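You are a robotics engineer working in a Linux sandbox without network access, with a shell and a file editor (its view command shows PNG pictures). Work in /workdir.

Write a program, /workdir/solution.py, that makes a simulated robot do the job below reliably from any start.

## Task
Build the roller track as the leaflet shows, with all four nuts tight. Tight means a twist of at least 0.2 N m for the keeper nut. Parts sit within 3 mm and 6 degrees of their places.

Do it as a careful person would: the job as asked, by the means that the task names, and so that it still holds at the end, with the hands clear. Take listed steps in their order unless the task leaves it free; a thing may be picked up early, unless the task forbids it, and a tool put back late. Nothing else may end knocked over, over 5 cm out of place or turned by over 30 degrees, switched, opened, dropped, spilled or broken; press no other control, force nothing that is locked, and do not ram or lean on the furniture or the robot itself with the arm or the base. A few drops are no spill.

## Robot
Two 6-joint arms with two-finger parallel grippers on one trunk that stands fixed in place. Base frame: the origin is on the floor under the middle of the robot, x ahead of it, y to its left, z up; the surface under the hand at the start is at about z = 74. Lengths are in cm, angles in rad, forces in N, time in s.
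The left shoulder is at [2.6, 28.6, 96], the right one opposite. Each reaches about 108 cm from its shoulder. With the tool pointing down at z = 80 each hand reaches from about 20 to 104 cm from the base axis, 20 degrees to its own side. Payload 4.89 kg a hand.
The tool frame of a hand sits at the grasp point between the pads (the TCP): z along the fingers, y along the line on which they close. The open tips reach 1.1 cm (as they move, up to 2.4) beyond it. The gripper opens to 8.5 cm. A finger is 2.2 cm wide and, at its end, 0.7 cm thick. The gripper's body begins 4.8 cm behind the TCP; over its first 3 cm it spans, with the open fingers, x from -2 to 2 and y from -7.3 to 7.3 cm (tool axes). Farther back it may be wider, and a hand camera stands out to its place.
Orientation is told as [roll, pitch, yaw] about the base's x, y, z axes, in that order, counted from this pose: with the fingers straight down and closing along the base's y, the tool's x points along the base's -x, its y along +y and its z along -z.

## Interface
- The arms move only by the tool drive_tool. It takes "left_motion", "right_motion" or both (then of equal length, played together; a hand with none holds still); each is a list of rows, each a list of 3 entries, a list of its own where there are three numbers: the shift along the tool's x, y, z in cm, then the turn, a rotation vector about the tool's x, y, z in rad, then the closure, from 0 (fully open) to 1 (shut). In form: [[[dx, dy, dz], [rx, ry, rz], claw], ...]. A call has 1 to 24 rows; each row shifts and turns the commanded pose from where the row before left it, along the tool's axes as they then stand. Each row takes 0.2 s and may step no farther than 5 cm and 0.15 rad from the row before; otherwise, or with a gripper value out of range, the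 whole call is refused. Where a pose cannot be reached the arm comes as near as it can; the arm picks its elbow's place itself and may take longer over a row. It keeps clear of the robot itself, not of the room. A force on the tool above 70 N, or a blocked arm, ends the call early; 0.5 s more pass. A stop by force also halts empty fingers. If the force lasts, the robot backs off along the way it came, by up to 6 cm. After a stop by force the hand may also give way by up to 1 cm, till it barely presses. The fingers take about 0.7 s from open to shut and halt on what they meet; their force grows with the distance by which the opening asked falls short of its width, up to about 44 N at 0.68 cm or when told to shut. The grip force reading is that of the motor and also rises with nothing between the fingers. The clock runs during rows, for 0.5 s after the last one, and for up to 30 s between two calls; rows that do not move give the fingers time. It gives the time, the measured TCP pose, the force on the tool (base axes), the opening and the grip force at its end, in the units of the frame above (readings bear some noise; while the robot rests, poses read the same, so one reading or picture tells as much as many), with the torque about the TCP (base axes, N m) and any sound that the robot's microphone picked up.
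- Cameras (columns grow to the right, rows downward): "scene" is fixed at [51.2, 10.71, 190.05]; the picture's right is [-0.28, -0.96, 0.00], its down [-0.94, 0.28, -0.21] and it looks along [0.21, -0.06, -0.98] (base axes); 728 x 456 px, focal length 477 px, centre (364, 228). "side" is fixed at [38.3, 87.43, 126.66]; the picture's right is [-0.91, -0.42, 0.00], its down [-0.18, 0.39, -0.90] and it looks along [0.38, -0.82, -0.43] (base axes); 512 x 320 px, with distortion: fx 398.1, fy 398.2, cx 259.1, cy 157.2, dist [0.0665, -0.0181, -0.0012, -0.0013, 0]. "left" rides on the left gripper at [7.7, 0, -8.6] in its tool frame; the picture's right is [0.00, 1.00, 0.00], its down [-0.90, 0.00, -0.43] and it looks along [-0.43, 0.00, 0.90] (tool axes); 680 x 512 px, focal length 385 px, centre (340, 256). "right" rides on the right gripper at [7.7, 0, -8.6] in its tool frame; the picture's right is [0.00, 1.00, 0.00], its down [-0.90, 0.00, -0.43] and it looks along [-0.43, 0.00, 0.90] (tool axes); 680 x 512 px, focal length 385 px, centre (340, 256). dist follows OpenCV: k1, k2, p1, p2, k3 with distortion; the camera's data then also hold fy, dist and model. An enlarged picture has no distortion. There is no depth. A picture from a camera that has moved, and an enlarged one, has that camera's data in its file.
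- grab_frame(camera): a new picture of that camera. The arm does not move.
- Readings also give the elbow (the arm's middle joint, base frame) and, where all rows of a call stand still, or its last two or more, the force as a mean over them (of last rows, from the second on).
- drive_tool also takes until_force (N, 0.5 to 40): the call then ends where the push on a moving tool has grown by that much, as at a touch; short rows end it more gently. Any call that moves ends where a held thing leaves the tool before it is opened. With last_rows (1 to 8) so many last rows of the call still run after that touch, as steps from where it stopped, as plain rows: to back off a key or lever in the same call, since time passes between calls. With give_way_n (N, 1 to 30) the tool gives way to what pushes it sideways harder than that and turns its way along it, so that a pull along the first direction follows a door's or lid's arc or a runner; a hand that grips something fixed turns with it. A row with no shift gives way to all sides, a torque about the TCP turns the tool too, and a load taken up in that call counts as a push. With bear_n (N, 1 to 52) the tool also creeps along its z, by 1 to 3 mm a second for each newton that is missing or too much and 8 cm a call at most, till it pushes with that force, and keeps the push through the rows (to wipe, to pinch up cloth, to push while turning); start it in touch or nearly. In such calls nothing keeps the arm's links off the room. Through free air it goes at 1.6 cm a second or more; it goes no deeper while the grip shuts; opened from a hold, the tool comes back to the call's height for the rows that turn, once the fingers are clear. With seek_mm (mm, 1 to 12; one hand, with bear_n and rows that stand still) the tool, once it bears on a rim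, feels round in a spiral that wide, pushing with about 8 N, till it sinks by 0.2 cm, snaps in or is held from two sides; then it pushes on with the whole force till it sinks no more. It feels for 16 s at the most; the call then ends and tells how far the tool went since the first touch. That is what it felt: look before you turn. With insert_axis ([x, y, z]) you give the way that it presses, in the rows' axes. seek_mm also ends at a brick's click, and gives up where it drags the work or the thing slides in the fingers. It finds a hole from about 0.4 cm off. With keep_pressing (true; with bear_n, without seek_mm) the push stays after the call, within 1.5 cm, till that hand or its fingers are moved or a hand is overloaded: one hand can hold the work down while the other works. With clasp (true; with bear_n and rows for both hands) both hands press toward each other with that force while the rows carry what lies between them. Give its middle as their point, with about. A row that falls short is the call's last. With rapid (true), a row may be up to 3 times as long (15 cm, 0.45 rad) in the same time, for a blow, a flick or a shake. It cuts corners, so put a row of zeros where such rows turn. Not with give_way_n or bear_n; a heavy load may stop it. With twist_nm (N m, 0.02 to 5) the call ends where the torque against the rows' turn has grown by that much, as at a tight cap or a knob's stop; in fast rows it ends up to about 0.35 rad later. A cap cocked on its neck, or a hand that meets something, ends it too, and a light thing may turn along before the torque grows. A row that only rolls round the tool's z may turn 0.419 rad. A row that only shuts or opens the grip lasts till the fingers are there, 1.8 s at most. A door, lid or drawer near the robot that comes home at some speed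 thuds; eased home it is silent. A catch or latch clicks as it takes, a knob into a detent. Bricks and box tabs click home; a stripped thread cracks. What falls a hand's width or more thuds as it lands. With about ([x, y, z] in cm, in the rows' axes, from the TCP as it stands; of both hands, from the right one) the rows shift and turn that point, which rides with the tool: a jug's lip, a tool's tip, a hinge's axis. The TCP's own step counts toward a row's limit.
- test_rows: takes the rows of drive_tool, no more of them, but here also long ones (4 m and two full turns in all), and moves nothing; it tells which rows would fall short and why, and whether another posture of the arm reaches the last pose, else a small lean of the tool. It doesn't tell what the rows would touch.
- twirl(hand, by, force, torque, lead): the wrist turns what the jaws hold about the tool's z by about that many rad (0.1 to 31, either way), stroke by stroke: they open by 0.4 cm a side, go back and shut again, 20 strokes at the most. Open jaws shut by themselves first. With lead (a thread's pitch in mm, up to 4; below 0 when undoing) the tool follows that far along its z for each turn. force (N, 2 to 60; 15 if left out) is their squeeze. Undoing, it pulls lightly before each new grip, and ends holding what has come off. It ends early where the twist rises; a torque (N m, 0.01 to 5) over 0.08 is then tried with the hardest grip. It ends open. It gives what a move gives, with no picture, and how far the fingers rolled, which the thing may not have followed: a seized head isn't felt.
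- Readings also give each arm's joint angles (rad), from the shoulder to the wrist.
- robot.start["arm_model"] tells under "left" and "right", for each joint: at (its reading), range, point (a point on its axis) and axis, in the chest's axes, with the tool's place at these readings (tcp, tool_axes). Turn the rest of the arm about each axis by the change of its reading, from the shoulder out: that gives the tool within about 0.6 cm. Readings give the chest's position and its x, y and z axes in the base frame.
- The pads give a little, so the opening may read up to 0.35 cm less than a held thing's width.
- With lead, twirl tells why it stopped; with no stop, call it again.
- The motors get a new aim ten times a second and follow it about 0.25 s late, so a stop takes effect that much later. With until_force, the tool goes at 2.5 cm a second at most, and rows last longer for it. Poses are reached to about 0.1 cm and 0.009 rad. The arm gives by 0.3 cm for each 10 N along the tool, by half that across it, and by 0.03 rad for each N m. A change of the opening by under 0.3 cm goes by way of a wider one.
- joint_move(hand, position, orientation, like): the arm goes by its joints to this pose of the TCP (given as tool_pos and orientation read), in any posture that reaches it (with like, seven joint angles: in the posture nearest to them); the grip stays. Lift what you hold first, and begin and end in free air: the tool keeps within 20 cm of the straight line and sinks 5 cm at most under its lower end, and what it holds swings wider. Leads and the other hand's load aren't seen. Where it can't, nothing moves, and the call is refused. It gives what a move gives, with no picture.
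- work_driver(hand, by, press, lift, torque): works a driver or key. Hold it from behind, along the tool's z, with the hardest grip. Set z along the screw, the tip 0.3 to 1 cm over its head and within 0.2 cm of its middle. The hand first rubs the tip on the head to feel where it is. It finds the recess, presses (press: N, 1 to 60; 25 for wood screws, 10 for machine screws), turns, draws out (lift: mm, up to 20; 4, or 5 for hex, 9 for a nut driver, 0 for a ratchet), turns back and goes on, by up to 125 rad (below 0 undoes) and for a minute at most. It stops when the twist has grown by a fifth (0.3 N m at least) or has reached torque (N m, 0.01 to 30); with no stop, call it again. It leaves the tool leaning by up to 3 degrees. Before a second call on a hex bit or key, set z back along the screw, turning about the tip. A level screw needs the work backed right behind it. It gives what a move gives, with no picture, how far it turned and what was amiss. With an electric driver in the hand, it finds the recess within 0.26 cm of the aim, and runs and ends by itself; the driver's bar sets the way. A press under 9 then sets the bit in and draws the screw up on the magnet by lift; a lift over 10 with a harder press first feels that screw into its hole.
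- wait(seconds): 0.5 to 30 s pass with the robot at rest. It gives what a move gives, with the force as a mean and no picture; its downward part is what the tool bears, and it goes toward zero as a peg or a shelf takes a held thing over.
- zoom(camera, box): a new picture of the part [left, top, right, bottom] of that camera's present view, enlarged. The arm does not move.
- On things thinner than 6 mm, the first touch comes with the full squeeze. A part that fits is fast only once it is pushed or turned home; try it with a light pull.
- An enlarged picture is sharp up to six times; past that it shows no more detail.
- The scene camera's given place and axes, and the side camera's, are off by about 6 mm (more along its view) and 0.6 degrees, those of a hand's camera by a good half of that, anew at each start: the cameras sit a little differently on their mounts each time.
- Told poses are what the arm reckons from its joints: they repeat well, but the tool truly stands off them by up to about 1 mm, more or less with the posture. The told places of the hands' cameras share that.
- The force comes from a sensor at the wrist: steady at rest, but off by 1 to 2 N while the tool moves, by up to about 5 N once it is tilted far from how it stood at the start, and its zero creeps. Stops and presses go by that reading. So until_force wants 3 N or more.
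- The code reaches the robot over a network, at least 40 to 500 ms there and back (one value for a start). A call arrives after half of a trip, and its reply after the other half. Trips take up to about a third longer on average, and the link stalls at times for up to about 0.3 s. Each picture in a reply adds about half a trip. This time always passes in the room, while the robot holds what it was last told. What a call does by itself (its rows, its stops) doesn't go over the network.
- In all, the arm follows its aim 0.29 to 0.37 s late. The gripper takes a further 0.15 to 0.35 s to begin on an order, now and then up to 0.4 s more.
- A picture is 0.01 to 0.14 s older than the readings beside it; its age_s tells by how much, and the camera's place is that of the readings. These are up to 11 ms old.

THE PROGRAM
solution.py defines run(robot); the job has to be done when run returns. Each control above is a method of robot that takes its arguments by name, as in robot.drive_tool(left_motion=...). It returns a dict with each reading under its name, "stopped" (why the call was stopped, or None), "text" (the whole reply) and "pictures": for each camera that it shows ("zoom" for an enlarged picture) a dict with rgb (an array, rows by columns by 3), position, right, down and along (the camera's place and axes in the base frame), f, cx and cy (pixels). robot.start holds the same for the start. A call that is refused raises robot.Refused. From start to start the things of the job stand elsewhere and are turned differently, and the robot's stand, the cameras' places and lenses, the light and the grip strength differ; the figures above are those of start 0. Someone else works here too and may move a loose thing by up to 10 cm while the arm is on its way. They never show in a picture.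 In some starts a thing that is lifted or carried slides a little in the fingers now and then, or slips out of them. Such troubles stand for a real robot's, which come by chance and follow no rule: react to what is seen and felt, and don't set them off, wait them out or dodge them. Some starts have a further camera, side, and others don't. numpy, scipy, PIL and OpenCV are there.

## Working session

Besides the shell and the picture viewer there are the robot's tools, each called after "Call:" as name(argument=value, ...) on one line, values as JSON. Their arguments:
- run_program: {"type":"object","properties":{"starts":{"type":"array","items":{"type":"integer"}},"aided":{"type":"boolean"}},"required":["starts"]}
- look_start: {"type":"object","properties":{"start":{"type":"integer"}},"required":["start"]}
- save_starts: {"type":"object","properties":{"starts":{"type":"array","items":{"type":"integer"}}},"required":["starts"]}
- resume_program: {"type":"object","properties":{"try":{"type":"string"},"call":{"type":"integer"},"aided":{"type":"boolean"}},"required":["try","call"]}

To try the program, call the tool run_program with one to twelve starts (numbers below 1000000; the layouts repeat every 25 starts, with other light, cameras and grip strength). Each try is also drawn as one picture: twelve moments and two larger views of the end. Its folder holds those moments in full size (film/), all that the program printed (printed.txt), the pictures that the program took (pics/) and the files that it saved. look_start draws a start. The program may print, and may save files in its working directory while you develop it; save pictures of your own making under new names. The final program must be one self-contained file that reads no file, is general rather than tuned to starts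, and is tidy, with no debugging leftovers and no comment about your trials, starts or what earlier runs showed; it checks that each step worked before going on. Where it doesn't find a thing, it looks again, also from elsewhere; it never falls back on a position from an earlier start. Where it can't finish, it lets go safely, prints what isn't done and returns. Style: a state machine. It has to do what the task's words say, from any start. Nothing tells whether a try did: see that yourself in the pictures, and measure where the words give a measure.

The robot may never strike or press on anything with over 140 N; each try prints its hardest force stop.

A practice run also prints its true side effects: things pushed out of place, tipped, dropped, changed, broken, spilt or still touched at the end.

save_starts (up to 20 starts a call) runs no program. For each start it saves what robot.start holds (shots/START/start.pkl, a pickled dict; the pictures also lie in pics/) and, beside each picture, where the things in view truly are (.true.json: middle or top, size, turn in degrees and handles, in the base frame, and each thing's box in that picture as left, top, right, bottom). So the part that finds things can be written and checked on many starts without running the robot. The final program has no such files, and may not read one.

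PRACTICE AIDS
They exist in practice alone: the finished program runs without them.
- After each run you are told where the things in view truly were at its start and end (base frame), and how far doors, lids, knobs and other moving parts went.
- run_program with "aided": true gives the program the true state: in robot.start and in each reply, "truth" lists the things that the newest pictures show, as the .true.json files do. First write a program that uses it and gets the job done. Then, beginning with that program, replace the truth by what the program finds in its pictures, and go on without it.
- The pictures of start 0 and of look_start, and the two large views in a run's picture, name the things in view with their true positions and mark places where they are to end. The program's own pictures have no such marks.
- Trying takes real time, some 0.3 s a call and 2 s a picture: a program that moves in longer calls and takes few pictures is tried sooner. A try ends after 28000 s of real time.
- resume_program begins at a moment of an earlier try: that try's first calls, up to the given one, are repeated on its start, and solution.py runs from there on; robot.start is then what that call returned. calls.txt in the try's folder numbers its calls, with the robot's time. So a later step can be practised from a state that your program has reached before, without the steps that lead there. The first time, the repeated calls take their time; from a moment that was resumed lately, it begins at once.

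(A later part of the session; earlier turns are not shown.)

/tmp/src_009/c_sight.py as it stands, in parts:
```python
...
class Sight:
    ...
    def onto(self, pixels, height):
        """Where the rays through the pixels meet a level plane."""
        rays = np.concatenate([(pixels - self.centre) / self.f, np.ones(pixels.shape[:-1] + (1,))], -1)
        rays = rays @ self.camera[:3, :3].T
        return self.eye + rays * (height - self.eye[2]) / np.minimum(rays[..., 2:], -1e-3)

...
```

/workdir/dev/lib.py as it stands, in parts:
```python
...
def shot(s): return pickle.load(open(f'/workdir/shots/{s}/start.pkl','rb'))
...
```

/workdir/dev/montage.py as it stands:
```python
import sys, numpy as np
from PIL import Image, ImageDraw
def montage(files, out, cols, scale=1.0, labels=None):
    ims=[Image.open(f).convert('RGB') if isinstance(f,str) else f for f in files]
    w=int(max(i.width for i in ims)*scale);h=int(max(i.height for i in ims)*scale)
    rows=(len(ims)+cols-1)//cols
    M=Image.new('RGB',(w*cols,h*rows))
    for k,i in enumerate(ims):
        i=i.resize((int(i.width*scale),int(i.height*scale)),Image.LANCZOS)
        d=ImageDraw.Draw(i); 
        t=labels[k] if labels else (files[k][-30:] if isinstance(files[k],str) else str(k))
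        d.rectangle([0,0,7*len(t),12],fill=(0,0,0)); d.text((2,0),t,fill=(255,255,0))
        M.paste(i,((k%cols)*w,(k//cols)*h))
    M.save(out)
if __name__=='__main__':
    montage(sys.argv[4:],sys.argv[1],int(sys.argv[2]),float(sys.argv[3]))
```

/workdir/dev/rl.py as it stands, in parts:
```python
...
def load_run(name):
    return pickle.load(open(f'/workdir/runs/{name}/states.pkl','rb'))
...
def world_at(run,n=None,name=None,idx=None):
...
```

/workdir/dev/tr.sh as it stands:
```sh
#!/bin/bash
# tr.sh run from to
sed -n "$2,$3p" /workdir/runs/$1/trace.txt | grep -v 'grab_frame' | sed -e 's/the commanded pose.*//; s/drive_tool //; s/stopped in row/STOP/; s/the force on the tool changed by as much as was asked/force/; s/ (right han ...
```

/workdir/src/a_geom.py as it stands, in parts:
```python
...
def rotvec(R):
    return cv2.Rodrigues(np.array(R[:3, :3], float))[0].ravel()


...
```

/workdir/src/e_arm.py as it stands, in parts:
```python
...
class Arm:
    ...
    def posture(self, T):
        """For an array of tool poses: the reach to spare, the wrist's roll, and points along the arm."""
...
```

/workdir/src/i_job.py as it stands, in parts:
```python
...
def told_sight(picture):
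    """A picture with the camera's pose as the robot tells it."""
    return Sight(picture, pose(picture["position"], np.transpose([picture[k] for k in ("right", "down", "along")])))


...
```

View /workdir/runs/010_start57/film.png

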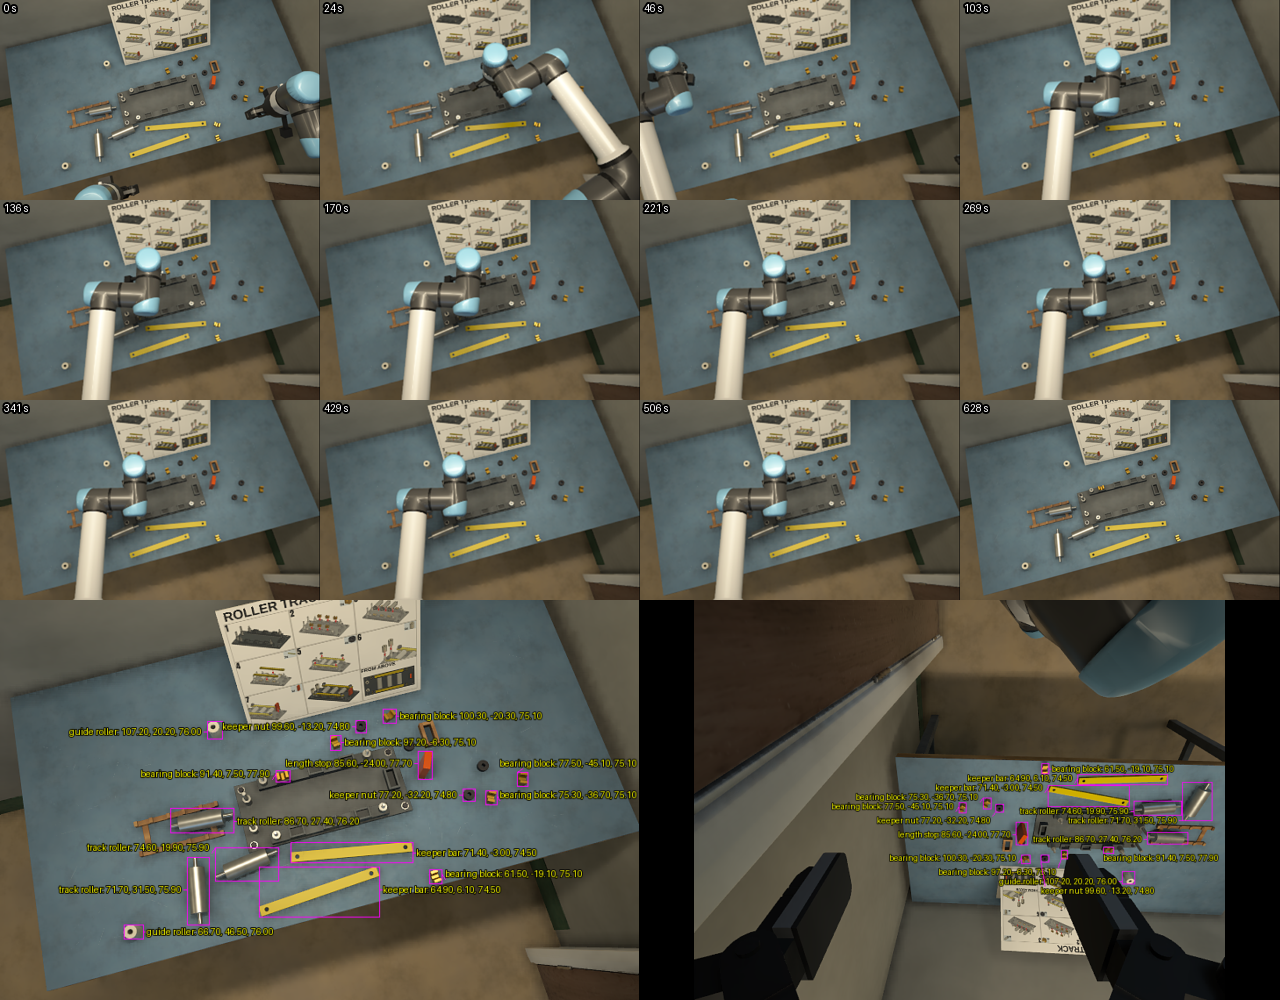

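```bash
cd /workdir && cat dev/lib.py; grep -n "^20\b\|^ *20" runs/010_start57/calls.txt | head; sed -n 18,24p runs/010_start57/calls.txt | cut -c1-300; cat runs/010_start57/pics/000_scene.json | head -40
```

```text
import sys,pickle,glob,time,json,os
for f in sorted(glob.glob('/workdir/src/*.py')): exec(compile(open(f).read(),f,'exec'))
from PIL import Image
from montage import montage
np.set_printoptions(precision=3,suppress=True,linewidth=200)
def draw(s,items,gain=1.2,scale=1,others=()):
    im=np.clip(s.rgb*float(gain),0,255).astype(np.uint8)
    if scale!=1: im=cv2.resize(im,None,fx=scale,fy=scale,interpolation=cv2.INTER_CUBIC)
    for sh,T,col in items:
        P,uv,n=s.outline(sh,T,others,limit=5000)
        uv=np.round((uv+0.5)*scale-0.5).astype(int); im[uv[:,1],uv[:,0]]=col
    return Image.fromarray(im)
def shot(s): return pickle.load(open(f'/workdir/shots/{s}/start.pkl','rb'))
def told(p): return pose(p['position'],np.array([p['right'],p['down'],p['along']]).T)
class FakeArm:
    def __init__(s,side): s.side=side; s.mount=MOUNT; s.tool=None
def load_survey(n):
    st,plate,leaf,log,truth=pickle.load(open(f'/workdir/runs/006_start{n}/survey.pkl','rb'))
    arms={s:FakeArm(s) for s in ('left','right')}
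    sights=[]
    for side,tool,op,pic,tr,target in log:
        a=arms[side]; a.tool=tool
        sights.append(Sight(pic,tool@a.mount,[(hand_shape(round(op,1)),tool)],a))
        sights[-1].told=told(pic)
    return st,plate,leaf,arms,sights,truth
SURV=[1,2,3,4,5,6,7,9,10,11,12,13]
KIND={k.name:k for k in KINDS}
def load_cal(n):
    st,plate,leaf,arms,sights,truth=load_survey(n)
    P,m,cams=pickle.load(open('/workdir/dev/calib.pkl','rb'))[n]
    for s,c in zip(sights,cams): s.camera=c
    for k in arms:
        arms[k].mount=m[k]; arms[k].tint=np.median([table_tint(s) for s in sights if s.arm is arms[k]],0)
    w=World(); w.plate=P; w.leaflet=leaf
    return st,w,sights,truth
def true_pose(t):
    k=KIND[t['name']]; yaw=math.radians(t['yaw'])
    yaw+=np.pi/2
    return k,pose(t['centre'],rot(yaw*Z))
def silhouette(s,shape,T):
    m=np.zeros(s.rgb.shape[:2],np.uint8)
    for h in shape.hulls:
        P=apply(T,h)
        if ((P-s.eye)@s.camera[:3,2]).min()<1: continue
        cv2.fillConvexPoly(m,cv2.convexHull(np.round(s.project(P)).astype(np.int32)),1)
    return m
def crop(s,items,centre,r=3.0,size=240,others=(),gain=1.6):
    c=s.project(centre); h=r*s.scale(centre); k=size/(2*h)
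    M=np.array([[k,0,size/2-k*c[0]],[0,k,size/2-k*c[1]]])
    im=np.clip(cv2.warpAffine(s.rgb,M,(size,size),flags=cv2.INTER_CUBIC)*float(gain),0,255).astype(np.uint8)
    for sh,T,col in items:
        P,uv,n=s.outline(sh,T,others,limit=5000)
        uv=np.round(uv*k+M[:,2]).astype(int); uv=uv[((uv>=0)&(uv<size)).all(1)]; im[uv[:,1],uv[:,0]]=col
    return Image.fromarray(im)
def true_world(n):
    st,w,sights,truth=load_cal(n)
    r=dict(st); arms=[Arm(None,r,'right'),Arm(None,r,'left')]
    choose_homes(w,arms)
    f=f'/workdir/dev/parts{n}.pkl'
    if not os.path.exists(f):
        for kind in (BAR,STOP,ROLLER,BLOCK,GUIDE,NUT): w.parts+=spot(w,kind,sights,len(kind.seats))
        pickle.dump([(p.kind.name,p.pose) for p in w.parts],open(f,'wb'))
    w.parts=[Part(KIND[k],T) for k,T in pickle.load(open(f,'rb'))]
    return w,arms
def tiltdeg(T): return round(math.degrees(math.acos(min(1,-T[2,2]))))
def dry_run(w,arms,verbose=True):
    out=[]
    for kind in KINDS:
        n=0
        while w.free_seats(kind):
            t0=time.time(); n+=1
            m=plan(w,arms,kind) if w.loose(kind) and n<14 else None
            if m is None: out.append(f'NO PLAN {kind.name} {w.free_seats(kind)} {[p.place.round() for p in w.loose(kind)]}'); break
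            G=inv(m.part.pose)@m.pick
            out.append(f"{m.part.kind.name.split()[0][:2]}{m.part.kind.name.split()[1][:2]}>{m.seat}{m.arm.side[0]} c{m.cost:.1f} w{m.width} t{tiltdeg(m.pick)}/{tiltdeg(m.goal)} r{m.room} {time.time()-t0:.0f}s")
            m.part.pose=m.goal@inv(G); m.part.seat=m.seat
    return out
20:20 35.9 s drive_tool
18 31.7 s drive_tool
19 31.7 s grab_frame
20 35.9 s drive_tool
21 40.0 s drive_tool
22 40.0 s grab_frame
23 42.3 s drive_tool
24 42.3 s grab_frame
{"position": [54.41, 7.15, 192.83], "right": [-0.2571, -0.9664, 0.0], "down": [-0.9329, 0.2482, -0.2609], "along": [0.2521, -0.0671, -0.9654], "f": 613.5, "cx": 364.0, "cy": 228.0, "age_s": 0.074}
```

View /workdir/runs/010_start57/pics/000_side.png

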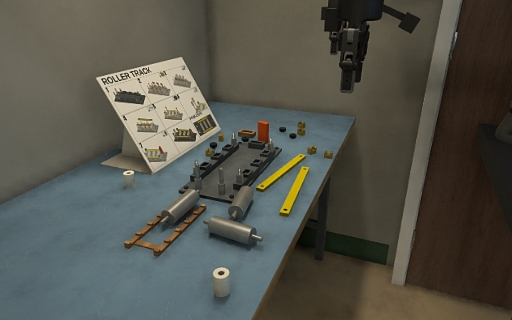

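View /workdir/runs/010_start57/pics/000_scene.png

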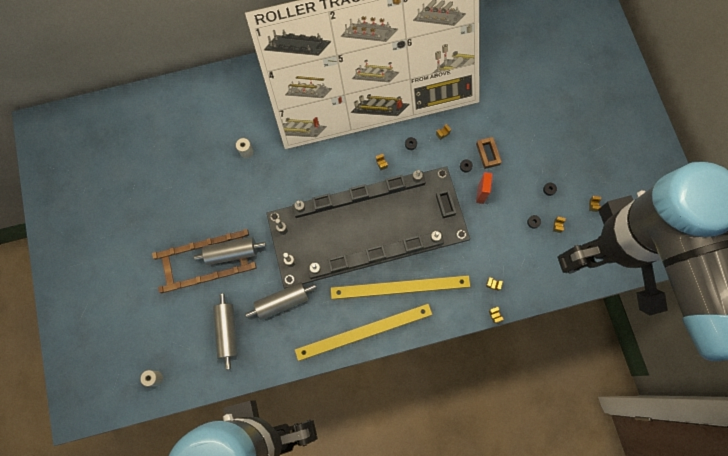

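```bash
cd /workdir/dev && cat > v1.py <<'E'
from rl import *
run=load_run('010_start57'); st=run['start']
s=told_sight(st['pictures']['scene'])
for px in [(600,397),(603,414),(660,456),(728,400),(632,376),(603,297)]:
    print(px,s.onto(np.array(px,float),0).round(1), s.onto(np.array(px,float),74).round(1))
w,arms,d=world_at(run,idx=3); print(w.plate[:3,3])
for a in arms:
    print(a.side,a.base,a.home[:3,3]); print(a.posture(a.home[None])[2][0].round(1))
print({k:v for k,v in st.items() if 'elbow' in k or 'chest' in k})
w1,arms,d=world_at(run,idx=1); print(w1.plate[:3,3], rotvec(w1.plate))
ims=[]
for n in range(20):
    ims.append(Image.fromarray(shot(n)['pictures']['scene']['rgb']).resize((364,228)))
montage(ims,4).save('m1.png')
E
cat montage.py; OPENBLAS_NUM_THREADS=1 timeout 100 python v1.py
```

```text
import sys, numpy as np
from PIL import Image, ImageDraw
def montage(files, out, cols, scale=1.0, labels=None):
    ims=[Image.open(f).convert('RGB') if isinstance(f,str) else f for f in files]
    w=int(max(i.width for i in ims)*scale);h=int(max(i.height for i in ims)*scale)
    rows=(len(ims)+cols-1)//cols
    M=Image.new('RGB',(w*cols,h*rows))
    for k,i in enumerate(ims):
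        i=i.resize((int(i.width*scale),int(i.height*scale)),Image.LANCZOS)
        d=ImageDraw.Draw(i); 
        t=labels[k] if labels else (files[k][-30:] if isinstance(files[k],str) else str(k))
        d.rectangle([0,0,7*len(t),12],fill=(0,0,0)); d.text((2,0),t,fill=(255,255,0))
        M.paste(i,((k%cols)*w,(k//cols)*h))
    M.save(out)
if __name__=='__main__':
    montage(sys.argv[4:],sys.argv[1],int(sys.argv[2]),float(sys.argv[3]))
(600, 397) [ 34.9 -61.8   0. ] [ 42.4 -35.4  74. ]
(603, 414) [ 30.1 -60.9   0. ] [ 39.4 -34.8  74. ]
(660, 456) [ 14.6 -73.    0. ] [ 29.8 -42.2  74. ]
(728, 400) [ 24.2 -98.9   0. ] [ 35.8 -58.2  74. ]
(632, 376) [ 38.2 -73.5   0. ] [ 44.4 -42.5  74. ]
(603, 297) [ 63.3 -73.5   0. ] [ 59.9 -42.6  74. ]
[85.004  0.066 73.929]
right [  5.99 -42.    96.01] [ 43.845 -45.312 110.01 ]
[[ 43.8 -45.3 134.2]
 [ 34.8 -41.  134.2]
 [ 29.  -53.1 134.2]
 [ 22.  -49.7 134.6]
 [ 14.9 -46.3 135. ]
 [  7.9 -42.9 135.5]
 [  0.8 -39.5 135.9]
 [ -6.3 -36.1 136.3]]
left [ 5.99 42.   96.01] [ 35.1    66.426 110.01 ]
[[ 35.1  66.4 134.2]
 [ 30.2  57.7 134.2]
 [ 18.5  64.3 134.2]
 [ 14.7  57.5 134.6]
 [ 10.8  50.6 135. ]
 [  7.   43.8 135.5]
 [  3.2  37.  135.9]
 [ -0.7  30.2 136.3]]
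{'left_elbow': [4.59, 41.51, 138.5], 'right_elbow': [14.81, -41.41, 137.62], 'chest position': [-0.01, 0.0, 96.01], 'chest axes': [[1.0, 0.0, 0.0], [0.0, 1.0, 0.0], [0.0, 0.0, 1.0]]}
[85.434 -1.802 74.   ] [-0.    -0.     0.002]Traceback (most recent call last):
  File "/workdir/dev/v1.py", line 14, in <module>
    montage(ims,4).save('m1.png')
    ~~~~~~~^^^^^^^
TypeError: montage() missing 1 required positional argument: 'cols'
```

```bash
cd /workdir && for s in 54 69; do n=$(grep -n 'fingers missed it' runs/010_start$s/trace.txt | head -1 | cut -d: -f1); dev/tr.sh 010_start$s $((n-12)) $((n+30)) 200 | grep -v 'seat '; echo; done
```

```text
* 310 bearing block in place
[134] choose
[134] approach bearing block [38.1, -62.6, 75.0] -> 4 right cost 2.4 w 2.6 room 3 tilt 8/7 hold [-0.33, 0.0, 2.52]
  #135 r r17 c0.47 t=315.6 pos [38.18, -62.77, 86.15] F [0.1, 0.1, 0.1] op 4.55  
    recognise bearing block True [38.15, -62.59, 75.06] moved [0.054, 0.002] merit 0.94
[136] grip
  #137 r r6 c0.47 UF t=320.5 pos [38.2, -62.86, 77.64] F [0.9, 0.4, 0.9] op 4.55  
  #138 r r1 c0.47 UF t=321.6 pos [38.28, -62.84, 77.65] F [0.4, 0.3, 0.6] op 4.55  
    home_in [0.083, -0.033, -0.063] -> [0.003, -0.053, -0.073] [0.0033, -0.0028, 0.0032]
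  #139 r r1 c1.0 t=323.4 pos [38.28, -62.84, 77.65] F [0.3, 0.2, 0.6] op 0.0  
* 323 bearing block: the fingers missed it
  #140 r r1 c0.62 t=325.2 pos [38.28, -62.84, 77.65] F [0.2, -0.1, 0.3] op 3.2  
  #141 r r3 c0.62 t=326.8 pos [38.3, -62.83, 80.11] F [0.4, -0.2, -0.3] op 3.2  
  #142 r r6 c0.62 t=329.0 pos [38.28, -62.83, 86.25] F [0.7, 0.1, -0.2] op 3.2  
[142] search
  #143 r r9 c0.0 t=331.8 pos [39.97, -60.3, 93.44] F [0.2, 0.3, -0.3] op 8.51  
  #145 r r23 c0.0 t=337.9 pos [35.43, -63.76, 93.46] F [0.0, 0.6, 0.5] op 8.51  
    recognise keeper bar True [50.85, -43.38, 74.46] moved [0.057, 0.0] merit 0.95
    recognise length stop True [46.22, -65.09, 77.71] moved [0.06, 0.041] merit 0.96
    recognise bearing block True [45.2, -57.23, 75.06] moved [8.853, 0.009] merit 0.8
    recognise keeper nut True [38.78, -55.24, 74.69] moved [0.013, 0.0] merit 0.9
    recognise keeper nut True [41.79, -76.97, 74.7] moved [0.015, 0.0] merit 0.96
    recognise keeper nut True [26.53, -72.87, 74.71] moved [0.119, 0.0] merit 0.95
    recognise keeper nut True [30.78, -70.38, 74.7] moved [0.091, 0.0] merit 0.93
[146] choose
[146] approach bearing block [45.2, -57.2, 75.1] -> 4 right cost 1.5 w 2.6 room 3 tilt 0/0 hold [0.0, -0.0, 2.39]
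  #147 r r15 c0.47 t=343.7 pos [45.17, -57.23, 84.73] F [0.1, -0.3, 0.7] op 4.52  
    recognise bearing block True [45.23, -57.21, 75.06] moved [0.038, 0.001] merit 0.91
[148] grip
  #149 r r6 c0.47 UF t=348.2 pos [45.19, -57.22, 77.45] F [-0.5, 0.5, 1.0] op 4.52  
    home_in [0.041, 0.007, -0.006] -> [0.041, 0.007, -0.006] [0.0002, 0.0045, -0.0011]
  #150 r r1 c1.0 t=350.4 pos [45.18, -57.21, 77.44] F [-0.3, 0.4, 1.0] op 2.59  
[150] carry
  #151 r r13 c1.0 t=354.0 pos [71.7, -57.51, 87.17] F [-0.6, 0.2, -0.4] op 2.59  
[151] line_up
    held bearing block 0.76 shift [-0.041, 0.002, 0.039] turn [0.005, -0.003, 0.006]
  #153 r r6 c1.0 UF t=357.9 pos [71.75, -57.53, 81.61] F [-0.2, 0.3, -0.7] op 2.59  

* 71 found 18 parts
[34] choose
[34] approach bearing block [86.9, -44.9, 75.0] -> 5 right cost 2.9 w 2.6 room 3 tilt 7/8 hold [0.33, -0.0, 2.52]
  #35 l r22 c0.0 t=104.0 pos [35.24, 66.56, 109.9] F [0.7, -0.5, -0.5] op 8.53  
  #36 r r14 c0.47 t=107.9 pos [86.58, -44.72, 84.84] F [-0.8, 0.7, -0.8] op 4.52  
    recognise bearing block True [86.91, -44.96, 75.01] moved [0.045, 0.011] merit 0.92
[37] grip
  #38 r r6 c0.47 UF t=112.2 pos [86.63, -44.82, 77.56] F [-0.4, 0.7, -0.3] op 4.52  
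    home_in [-0.018, 0.005, -0.03] -> [-0.018, 0.005, -0.03] [-0.0027, -0.0009, -0.0004]
  #39 r r1 c1.0 t=114.0 pos [86.62, -44.83, 77.55] F [-0.5, 0.8, -0.2] op 0.0  
* 114 bearing block: the fingers missed it
  #40 r r1 c0.62 t=115.7 pos [86.62, -44.82, 77.55] F [-0.7, 0.3, 0.1] op 3.2  
  #41 r r3 c0.62 t=117.3 pos [86.59, -44.81, 80.0] F [-1.0, 0.6, -0.1] op 3.2  
  #42 r r6 c0.62 t=119.6 pos [86.6, -44.8, 86.17] F [-0.7, 0.5, -1.0] op 3.2  
[42] search
  #43 r r9 c0.0 t=122.4 pos [86.5, -42.0, 94.13] F [-0.4, 1.0, -1.4] op 8.53  
  #45 r r23 c0.0 t=128.4 pos [85.68, -47.65, 94.16] F [0.2, 0.5, -0.3] op 8.53  
    recognise length stop True [67.91, -40.39, 77.67] moved [0.057, 0.019] merit 0.86
    recognise bearing block True [81.25, -42.66, 75.02] moved [6.113, 3.142] merit 0.86
    recognise bearing block True [86.22, -50.79, 75.02] moved [0.01, 0.014] merit 0.83
    recognise bearing block True [66.56, -55.48, 75.01] moved [0.052, 0.006] merit 0.88
    recognise bearing block True [97.68, -28.7, 75.03] moved [0.054, 0.02] merit 0.96
    recognise bearing block True [65.43, -50.59, 75.01] moved [0.072, 0.005] merit 0.89
    recognise bearing block True [103.29, -38.38, 75.01] moved [0.031, 0.004] merit 0.93
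    recognise keeper nut True [76.14, -39.49, 74.67] moved [0.05, 0.0] merit 0.91
    recognise keeper nut True [96.55, -43.89, 74.69] moved [0.041, 0.0] merit 0.96
    recognise keeper nut True [67.9, -33.11, 74.67] moved [0.081, 0.0] merit 0.95
    recognise keeper nut True [103.23, -52.18, 74.67] moved [0.042, 0.0] merit 0.95
[46] choose
[46] approach bearing block [86.2, -50.8, 75.0] -> 5 right cost 3.0 w 2.6 room 3 tilt 8/8 hold [0.33, 0.0, 2.52]
  #47 r r24 c0.47 t=137.9 pos [86.14, -50.45, 84.9] F [-0.9, 0.9, 0.1] op 4.52  
  #48 r r1 c0.47 t=139.0 pos [86.13, -50.45, 84.91] F [-1.1, 0.3, 0.0] op 4.52  
    recognise bearing block True [86.21, -50.81, 75.01] moved [0.025, 0.006] merit 0.96
[49] grip
  #50 r r6 c0.47 UF t=143.4 pos [86.21, -50.51, 77.53] F [-0.9, 0.1, -0.2] op 4.52  
    home_in [-0.0, 0.033, -0.006] -> [-0.0, 0.033, -0.006] [0.004, 0.0021, -0.0068]
  #51 r r1 c1.0 t=145.2 pos [86.2, -50.51, 77.52] F [-0.4, 0.4, 0.4] op 2.6  
[51] carry
```

```bash
cd /workdir && for s in 67 51; do n=$(grep -n 'roller: to be taken' runs/010_start$s/trace.txt | head -1 | cut -d: -f1); dev/tr.sh 010_start$s $((n-22)) $((n+36)) 200 | grep -v 'seat '; echo; done
```

```text
[164] choose
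[164] approach track roller [84.9, -6.4, 76.8] -> 0 right cost 1.2 w 3.8 room 3 tilt 0/0 hold [0.0, 0.0, 1.07]
  #165 r r11 c0.33 t=349.6 pos [84.84, -6.44, 84.79] F [0.9, -0.4, -0.3] op 5.71  
    recognise track roller True [84.88, -6.36, 76.83] moved [0.064, 0.022] merit 0.75
[166] grip
  #167 r r5 c0.33 UF t=353.4 pos [84.87, -6.36, 77.86] F [0.7, -0.7, -0.2] op 5.71  
    home_in [0.019, 0.011, 0.04] -> [0.019, 0.011, 0.04] [-0.0007, -0.0019, 0.0058]
  #168 r r1 c1.0 t=354.9 pos [84.87, -6.37, 77.89] F [0.9, -0.3, -0.2] op 3.76  
[168] carry
  #169 r r17 c1.0 t=359.0 pos [84.93, -17.47, 86.67] F [0.5, -0.2, -3.7] op 3.76  
[169] line_up
    held track roller 0.45 shift [0.005, -0.003, -0.031] turn [0.0, 0.005, 0.0]
[170] put_aside
* 359 track roller: to be taken afresh
[170] carry
  #171 r r8 c1.0 t=362.2 pos [69.92, -40.02, 86.71] F [1.0, -0.1, -4.0] op 3.76  
[171] set_down
    held track roller 0.73 shift [-0.017, 0.003, -0.007] turn [0.0, 0.001, 0.003]
  #173 r r12 c1.0 UF t=367.6 pos [70.01, -39.99, 76.85] F [0.7, 0.1, -2.2] op 3.76 STOP 11: force; 
[173] let_go
  #174 r r1 c1.0 t=368.5 pos [70.02, -40.0, 76.85] F [0.6, -0.6, -3.0] op 3.76  
  #175 r r1 c0.48 t=369.8 pos [70.03, -40.01, 76.86] F [0.8, -0.6, 0.0] op 4.44  
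  #176 r r3 c0.48 t=371.1 pos [69.98, -39.96, 79.34] F [0.6, 0.3, -0.5] op 4.4  
  #177 r r6 c0.48 t=373.1 pos [69.95, -39.93, 85.89] F [0.8, -0.3, -0.4] op 4.4  
    recognise track roller True [70.0, -40.45, 75.82] moved [0.454, 0.01] merit 0.63
* 373 track roller set down on the table
[178] choose
[178] approach track roller [70.0, -40.5, 75.8] -> 2 right cost 1.3 w 3.8 room 3 tilt 0/0 hold [-0.0, -0.0, 1.07]
  #179 r r2 c0.33 t=377.2 pos [69.97, -40.44, 85.67] F [0.7, -0.1, -0.1] op 5.71  
    recognise track roller True [69.99, -40.46, 75.81] moved [0.016, 0.003] merit 0.68
[180] grip
  #181 r r6 c0.33 UF t=381.8 pos [70.01, -40.45, 76.91] F [0.7, 0.1, 0.0] op 5.71  
    home_in [-0.023, -0.009, -0.022] -> [-0.023, -0.009, -0.022] [0.002, 0.0001, 0.002]
  #182 r r1 c1.0 t=383.9 pos [70.01, -40.42, 76.88] F [0.0, -0.1, -0.1] op 3.72  
[182] carry
  #183 r r16 c1.0 t=386.4 pos [73.93, -30.45, 86.8] F [1.1, 0.3, -0.2] op 0.0 STOP 10: the held thing left the tool; 
  #184 r r1 c1.0 t=387.3 pos [73.91, -30.74, 86.78] F [0.6, -0.4, 0.0] op 0.0  
* 387 track roller: it slipped out of the fingers
  #185 r r1 c0.48 t=388.8 pos [73.91, -30.74, 86.79] F [0.7, -0.3, 0.1] op 4.44  
  #186 r r3 c0.48 t=390.1 pos [73.87, -30.73, 89.28] F [0.9, -0.2, -0.5] op 4.44  
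  #187 r r2 c0.48 t=391.2 pos [73.86, -30.73, 89.28] F [0.8, -0.3, -0.6] op 4.44  
[187] search
  #188 r r12 c0.0 t=394.4 pos [73.32, -28.46, 93.59] F [0.8, -0.4, -0.1] op 8.52  
  #190 r r23 c0.0 t=400.0 pos [73.18, -33.11, 93.57] F [0.7, 0.1, -0.2] op 8.52  
    recognise keeper bar True [70.57, -20.13, 74.43] moved [0.134, 0.003] merit 0.73

[147] confirm
  #148 l r1 c0.48 t=344.5 pos [84.97, 2.54, 79.55] F [0.3, 0.5, 0.2] op 4.49  
  #149 l r3 c0.48 t=346.1 pos [84.95, 2.53, 82.04] F [0.3, 0.0, -0.6] op 4.49  
  #150 l r5 c0.48 t=348.1 pos [84.86, 2.54, 85.97] F [0.1, -0.1, -0.3] op 4.49  
* 348 track roller in place
[151] choose
[151] approach track roller [82.8, 24.3, 76.6] -> 0 left cost 2.8 w 3.8 room 3 tilt 8/10 hold [-0.19, -0.0, 1.46]
  #152 l r7 c0.33 t=354.2 pos [82.63, 24.32, 85.88] F [0.0, 0.0, 0.1] op 5.77  
    recognise track roller True [82.87, 24.36, 76.55] moved [0.072, 0.004] merit 0.77
[153] grip
  #154 l r6 c0.33 UF t=358.8 pos [82.68, 24.26, 78.01] F [-0.1, 0.5, -0.2] op 5.77  
    home_in [-0.005, 0.046, 0.001] -> [-0.005, 0.046, 0.001] [-0.0003, 0.0011, -0.0017]
  #155 l r1 c1.0 t=361.3 pos [82.68, 24.27, 78.03] F [-0.1, 0.5, 0.1] op 3.71  
[155] carry
  #156 l r15 c1.0 t=365.2 pos [84.28, -12.06, 87.11] F [0.3, 1.0, -4.1] op 3.71  
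[156] line_up
    held track roller 0.74 shift [-0.011, -0.002, 0.11] turn [-0.0, -0.058, -0.001]
[157] put_aside
* 365 track roller: to be taken afresh
[157] carry
  #158 l r16 c1.0 t=370.4 pos [76.11, 25.17, 87.3] F [0.5, 0.1, -4.3] op 3.71  
[158] set_down
    held track roller 0.76 shift [-0.045, 0.003, 0.049] turn [-0.0, -0.004, -0.002]
  #160 l r12 c1.0 UF t=376.5 pos [76.1, 25.17, 77.4] F [0.5, 0.2, -1.9] op 3.71 STOP 11: force; 
[160] let_go
  #161 l r1 c1.0 t=377.7 pos [76.1, 25.18, 77.41] F [0.5, 0.2, -2.6] op 3.71  
  #162 l r1 c0.48 t=379.3 pos [76.02, 25.26, 77.41] F [0.4, 0.3, -0.7] op 4.37  
  #163 l r3 c0.48 t=380.9 pos [76.03, 25.22, 79.94] F [0.2, 0.7, -0.7] op 4.37  
  #164 l r6 c0.48 t=383.1 pos [75.99, 25.22, 86.11] F [0.3, 0.1, -0.8] op 4.37  
    recognise track roller True [76.04, 25.21, 75.89] moved [0.237, 0.002] merit 0.64
* 383 track roller set down on the table
[165] choose
[165] approach track roller [76.0, 25.2, 75.9] -> 0 right cost 3.0 w 3.8 room 3 tilt 14/7 hold [0.23, -0.36, 1.72]
  #166 l r20 c0.48 t=391.9 pos [35.3, 66.55, 110.11] F [0.5, 0.5, -0.6] op 4.37  
  #167 r r21 c0.33 t=397.2 pos [75.15, 25.01, 85.94] F [1.7, 0.1, 0.8] op 5.73  
    recognise track roller True [76.12, 25.23, 75.88] moved [0.087, 0.001] merit 0.86
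[168] grip
  #169 r r6 c0.33 UF t=402.1 pos [75.79, 24.99, 77.61] F [0.9, 0.5, 0.6] op 5.73  
    home_in [-0.032, 0.006, -0.009] -> [-0.032, 0.006, -0.009] [-0.0009, -0.0002, 0.0025]
  #170 r r1 c1.0 t=403.9 pos [75.78, 25.0, 77.6] F [0.9, 0.4, 0.5] op 3.78  
[170] carry
  #171 r r19 c1.0 t=408.7 pos [85.27, -12.56, 87.47] F [1.3, -0.1, -2.6] op 3.78  
[171] line_up
    held track roller 0.77 shift [-0.083, -0.0, 0.044] turn [-0.0, -0.004, 0.003]
  #173 r r6 c1.0 UF t=412.7 pos [85.27, -12.53, 81.69] F [0.9, -0.5, -2.2] op 3.78  
    held track roller 0.87 shift [-0.002, 0.001, 0.007] turn [-0.0, -0.001, 0.0]
  #175 r r1 c1.0 UF t=414.5 pos [85.21, -12.44, 81.68] F [0.7, -0.6, -2.4] op 3.78  
  #176 r r1 c1.0 UF t=415.7 pos [85.22, -12.45, 81.77] F [0.4, -0.6, -2.2] op 3.78  
    home_in [-0.061, 0.038, 0.052] -> [-0.011, -0.042, -0.028] [0.0001, 0.0008, -0.0061]
[176] insert
```

```bash
cd /workdir && grep -n '81.2\|81.3' runs/010_start69/trace.txt | cut -c1-200 | head; python - <<'E'
import re,glob,collections,numpy as np
d=collections.defaultdict(list)
for f in glob.glob('/workdir/runs/0[01][09]_*/trace.txt'):
    for l in open(f):
        m=re.match(r'\s+held (\w+ \w+) ([\d.]+)',l)
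        if m: d[m[1]].append(float(m[2]))
for k,v in d.items(): print(k,len(v),np.sort(v)[:14],np.median(v))
E
n=$(grep -n 'bar: to be taken' runs/010_start52/trace.txt | head -1 | cut -d: -f1); dev/tr.sh 010_start52 $((n-22)) $((n+16)) 200 | grep -v 'seat '
```

```text
76:    recognise bearing block True [81.25, -42.66, 75.02] moved [6.113, 3.142] merit 0.86
242:[126] approach bearing block [81.2, -42.7, 75.0] -> None right cost 16.6 w 2.6 room 3 tilt 45/45 hold [-1.9, 0.0, -1.9]
245:    recognise bearing block True [81.32, -42.7, 75.02] moved [0.088, 3.142] merit 0.94
247:[128] approach bearing block [81.3, -42.7, 75.0] -> 3 right cost 1.8 w 2.6 room 3 tilt 0/0 hold [0.0, 0.0, 2.39]
248:  #129 drive_tool r rows 7 claw 0.47 {} t=300.9 pos [81.31, -42.71, 85.9] F [-0.6, 0.4, -0.3] M [-0.08, -0.08, -0.03] op 4.48  
250:    recognise bearing block True [81.23, -42.67, 75.01] moved [0.095, 0.008] merit 0.95
252:  #131 drive_tool r rows 6 claw 0.47 {'until_force': 5.0} t=305.8 pos [81.21, -42.67, 77.4] F [-0.3, 0.5, -0.8] M [-0.1, -0.05, 0.02] op 4.48  
254:  #132 drive_tool r rows 1 claw 1.0 {} t=308.2 pos [81.21, -42.67, 77.41] F [-0.4, 0.2, -0.8] M [-0.06, -0.03, 0.0] op 2.6  
290:[148] approach track roller [81.2, 22.7, 76.5] -> 0 right cost 3.1 w 3.8 room 3 tilt 17/8 hold [-1.19, -0.15, 1.45]
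293:    recognise track roller True [81.26, 22.7, 76.33] moved [0.189, 0.013] merit 0.84
bearing block 236 [0.1  0.1  0.6  0.62 0.63 0.64 0.67 0.67 0.68 0.68 0.68 0.69 0.69 0.69] 0.84
track roller 119 [0.45 0.5  0.54 0.56 0.57 0.57 0.57 0.57 0.58 0.58 0.58 0.58 0.59 0.59] 0.71
keeper bar 319 [0.11 0.37 0.43 0.71 0.72 0.72 0.73 0.75 0.75 0.75 0.76 0.76 0.76 0.76] 0.92
keeper nut 69 [0.87 0.91 0.91 0.92 0.92 0.92 0.92 0.93 0.93 0.93 0.93 0.93 0.93 0.94] 0.97
guide roller 28 [0.79 0.83 0.86 0.87 0.88 0.88 0.88 0.88 0.88 0.88 0.88 0.88 0.88 0.89] 0.89
length stop 15 [0.92 0.93 0.93 0.94 0.94 0.95 0.96 0.97 0.98 1.   1.01 1.01 1.02 1.03] 0.97
  #306 r r6 c1.0 UF t=656.7 pos [91.35, -4.51, 82.74] F [1.2, 1.1, -3.5] op 2.2 STOP 5: force; 
  #307 r r1 c1.0 t=657.7 pos [91.35, -4.51, 82.74] F [0.8, 0.8, -3.5] op 2.2  
  #308 r r2 c1.0 {'bear_n': 10, 'seek_mm': 4, 'insert_axis': [0.25, 0.01, 0.97]} t=675.2 pos [91.45, -4.48, 82.5] F [-5.4, -1.0, 3.6] op 2.29  {'the right tool went since the first touch': [0.11, 0.04
  #309 r r2 c1.0 t=676.5 pos [91.63, -4.43, 83.55] F [2.7, 0.9, -5.0] op 2.23  
    inserted, left 1.87
[309] line_up
    held keeper bar 0.97 shift [0.13, -0.104, 0.034] turn [0.007, 0.066, 0.027]
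  #311 r r1 c1.0 UF t=678.1 pos [91.44, -4.46, 83.47] F [3.3, 2.2, -5.6] op 2.23  
    held keeper bar 0.95 shift [0.065, 0.009, 0.205] turn [0.014, 0.042, -0.009]
  #313 r r1 c1.0 UF t=679.7 pos [91.46, -4.58, 83.61] F [3.3, 1.2, -5.7] op 2.23  
    held keeper bar 0.84 shift [0.101, -0.004, 0.291] turn [0.016, 0.057, -0.007]
  #315 r r1 c1.0 UF t=681.3 pos [91.47, -4.65, 83.74] F [2.8, 1.8, -5.6] op 2.23  
    held keeper bar 0.93 shift [0.185, -0.008, 0.209] turn [-0.001, 0.059, 0.001]
  #317 r r1 c1.0 UF t=683.0 pos [91.47, -4.8, 83.75] F [2.7, 0.6, -5.9] op 2.23  
    held keeper bar 0.88 shift [0.167, -0.007, 0.312] turn [0.015, 0.066, -0.009]
  #319 r r1 c1.0 UF t=684.6 pos [91.45, -4.87, 83.8] F [2.4, 1.7, -5.6] op 2.23  
[319] put_aside
* 685 keeper bar: to be taken afresh
[319] carry
  #320 r r10 c1.0 t=687.3 pos [81.57, -3.85, 86.52] F [-0.2, -0.1, -2.6] op 0.0 STOP 8: the held thing left the tool; 
  #321 r r1 c1.0 t=688.3 pos [81.68, -3.75, 86.61] F [0.9, 0.7, -2.0] op 0.0  
* 688 keeper bar: it slipped out of the fingers
  #322 r r1 c0.67 t=689.9 pos [81.68, -3.75, 86.61] F [0.6, 0.8, -1.9] op 2.79  
  #323 r r3 c0.67 t=691.3 pos [81.75, -3.73, 89.09] F [1.1, 0.9, -2.0] op 2.79  
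  #324 r r2 c0.67 t=692.6 pos [81.75, -3.73, 89.07] F [1.0, 1.1, -2.1] op 2.79  
[324] search
  #325 r r24 c0.0 t=698.3 pos [80.76, 3.75, 93.51] F [0.0, 1.1, -0.7] op 8.53  
  #326 r r1 c0.0 t=699.3 pos [80.79, 3.7, 93.5] F [-0.3, 0.8, -0.2] op 8.53  
  #328 r r23 c0.0 t=705.2 pos [81.12, -1.22, 93.47] F [0.2, 0.5, -0.3] op 8.53  
    recognise guide roller True [95.27, 23.24, 75.94] moved [0.068, 0.0] merit 0.93
    recognise guide roller True [61.68, -4.36, 75.94] moved [0.011, 0.0] merit 0.95
    recognise keeper nut True [100.85, -23.45, 74.69] moved [0.106, 0.0] merit 0.93
```

```bash
cd /workdir && cat > dev/ins.py <<'E'
import re,glob,collections,sys
for f in sorted(glob.glob(f'/workdir/runs/{sys.argv[1]}_*/trace.txt')):
    out=[];kind=None;seek=False
    for l in open(f):
        m=re.match(r'\[(\d+)\] approach (\w+ \w+) (\[.*?\]) -> (\w+) (\w+) cost ([\d.]+).*tilt (\S+) hold (.*)',l)
        if m: kind=m[2].split()[1][:3]; info=f'{kind}{m[4]}{m[5][0]}t{m[7].split("/")[1]}'
        if 'seek_mm' in l: seek=True
        m=re.match(r'\s+inserted, left ([-\d.]+)',l)
        if m:
            v=float(m[1])
            if seek or (kind!='nut' and abs(v)>0.15) or kind in sys.argv[2:]: out.append(f'{info}{"S" if seek else ""}:{v}')
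            seek=False
    print(f.split('/')[-2][-7:],' '.join(out))
E
python dev/ins.py 010 bar; python dev/ins.py 009 bar
```

```text
start50 blo4rt15S:0.09 blo0rt0S:-0.01 bar1rt15:0.03 bar0rt0:-0.01 bar0rt0:0.01
start51 bar1rt7:0.06 bar0rt0:-0.01 bar1rt7S:2.36 bar1rt7S:2.29 bar1rt7S:2.3 bar1rt7S:2.32 bar1rt7S:1.9 bar0rt0:0.01 bar0rt0:-0.02 bar0rt0:-0.01 bar0rt0:0.04 bar0rt0:0.0 bar0rt0:-0.05 bar0rt0:-0.01 bar0rt0:-0.06 bar0rt0:-0.02 bar0rt0:-0.06 bar0rt0:-0.01 bar0rt0:-0.02 bar0rt0:-0.02 bar0rt0:0.03
start52 blo4rt15S:0.01 blo1rt30S:0.02 bar1rt15:0.05 bar0rt0:0.03 bar1rt15S:1.87 bar1lt30:0.18 bar0rt0:-0.01 bar1rt15S:2.23 bar1rt15S:1.91 bar1rt15S:2.27 bar1rt15S:2.29 bar1rt15S:1.92 bar0rt0:0.09 bar0rt0:0.0 bar0rt0:0.0
start54 blo3rt0S:-0.03 bar1rt0:0.1 bar0rt0:0.12 bar1rt0S:0.19
start55 bar1rt15:0.05 bar0rt0:-0.06 bar1rt15S:2.31 bar1rt15S:2.35 bar1rt15S:1.99 bar1rt30S:2.32 bar1rt15S:1.99 bar1rt15S:2.26 bar1rt15S:2.3 bar1rt15S:2.26 bar1rt15S:2.24 bar1rt15S:2.3 bar1rt30S:2.27 bar1rt30S:2.37 bar1rt30S:2.35 bar1rt15S:2.37 bar1rt15S:1.94
start56 bar1rt8:0.09 bar0rt0:-0.04 bar1rt8S:1.93 bar1rt8S:1.67 bar0rt0S:-0.09 bar0rt0S:-0.08 bar0rt0:0.01 bar0rt0:-0.03 bar0rt0:-0.04 bar0rt0:-0.03 bar0rt0:0.01
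start57 
start64 bar1rt0:0.07 bar0rt0:0.11 bar1rt0S:2.29 bar1rt0S:1.81 bar1rt0S:2.25 bar1rt0S:2.35 bar1rt0S:2.29 bar1rt0S:2.33 bar1rt0S:2.28 bar1rt0S:1.85 bar1rt0S:2.31 bar0rt0:0.0 bar1rt0S:2.34 bar1rt0S:2.32 bar1rt0S:2.34 bar1rt0S:1.77 bar1rt0S:2.35 bar1rt0S:2.23 bar0rt0:-0.08 bar1rt0S:2.27 bar1rt0S:1.97 bar1rt0S:2.35 bar1rt0S:2.3 bar1rt0S:2.01 bar1rt0S:2.3 bar1rt0S:2.08 bar1rt0S:2.29 bar1rt0S:2.29 bar1rt0S:2.32 bar1rt0S:1.77 bar1rt0:-0.02 bar1rt0:0.01 bar1rt0:0.16
start67 rol2rt0:0.18 bar1rt0S:-0.28 bar0rt0:0.01 bar1rt0S:2.32 bar0rt8S:1.81 bar0rt8S:2.37 bar0rt8S:2.41 bar1rt0S:0.26
start69 bar1rt0:-0.0 bar0rt0:-0.0
start25 
start27 
start28 
start29 
start36 
start37 
start39 
start42 
start43 
start44 
```

```bash
cd /workdir && tail -qn1 runs/010_*/trace.txt runs/009_*/trace.txt | tr '\n' ' '; ls -l --time-style=full-iso runs/010_*/trace.txt | cut -c30-; grep -B3 -A3 'held bearing block 0.1 ' runs/*/trace.txt | cut -c1-200 | head -30
```

```text
MB 221 cpu 141.828229186 MB 238 cpu 246.795119727 MB 228 cpu 237.936510305 MB 230 cpu 234.504399113 MB 224 cpu 181.69723817 MB 240 cpu 244.372033124 MB 246 cpu 448.429878549 MB 240 cpu 248.786213226 MB 250 cpu 221.323395447 MB 222 cpu 244.385088741 MB 237 cpu 125.121654403 MB 234 cpu 184.516150463 MB 232 cpu 119.503735931 MB 235 cpu 94.881922422 MB 230 cpu 115.025307029 MB 245 cpu 209.000209131 MB 249 cpu 108.590425528 MB 246 cpu 133.628008278 MB 228 cpu 109.229538421 MB 236 cpu 167.64326602 82 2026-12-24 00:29:19.903507819 +0000 runs/010_start50/trace.txt
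17 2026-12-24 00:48:24.195456430 +0000 runs/010_start51/trace.txt
83 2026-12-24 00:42:07.927473328 +0000 runs/010_start52/trace.txt
29 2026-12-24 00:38:15.307483775 +0000 runs/010_start54/trace.txt
55 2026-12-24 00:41:06.155476102 +0000 runs/010_start55/trace.txt
66 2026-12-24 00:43:33.039469506 +0000 runs/010_start56/trace.txt
59 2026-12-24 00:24:40.339520374 +0000 runs/010_start57/trace.txt
94 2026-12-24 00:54:33.311439854 +0000 runs/010_start64/trace.txt
16 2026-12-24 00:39:22.087480776 +0000 runs/010_start67/trace.txt
59 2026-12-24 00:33:19.151497075 +0000 runs/010_start69/trace.txt
runs/009_start27/trace.txt-    truth-fit [-0.1, -0.07, -0.49] truth-expected [-0.04, -0.08, -0.07] tilt 0
runs/009_start27/trace.txt-  #152 drive_tool r rows 7 claw 1.0 {'until_force': 5.0} t=320.5 pos [78.53, -2.54, 81.24] F [-0.9, 0.1, -0.4] M [-0.07, -0.09, -0.11] op 1.6  
runs/009_start27/trace.txt-  #153 grab_frame {'camera': 'right'}
runs/009_start27/trace.txt:    held bearing block 0.1 shift [0.0, 0.0, 0.0] turn [0.0, 0.0, 0.0]
runs/009_start27/trace.txt-    truth-fit [-0.08, -0.04, -0.49] truth-expected [-0.08, -0.04, -0.49] tilt 24
runs/009_start27/trace.txt-[153] put_aside
runs/009_start27/trace.txt-* 320 bearing block: to be taken afresh
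--
runs/009_start43/trace.txt-    truth-fit [0.01, 0.0, -0.42] truth-expected [0.14, -0.0, -0.09] tilt 0
runs/009_start43/trace.txt-  #135 drive_tool r rows 7 claw 1.0 {'until_force': 5.0} t=283.0 pos [78.66, -2.69, 81.4] F [-0.6, 0.5, 0.7] M [-0.19, 0.06, -0.12] op 1.61  
runs/009_start43/trace.txt-  #136 grab_frame {'camera': 'right'}
runs/009_start43/trace.txt:    held bearing block 0.1 shift [0.0, 0.0, 0.0] turn [0.0, 0.0, 0.0]
runs/009_start43/trace.txt-    truth-fit [-0.03, 0.07, -0.4] truth-expected [-0.03, 0.07, -0.4] tilt 23
runs/009_start43/trace.txt-[136] put_aside
runs/009_start43/trace.txt-* 283 bearing block: to be taken afresh
```

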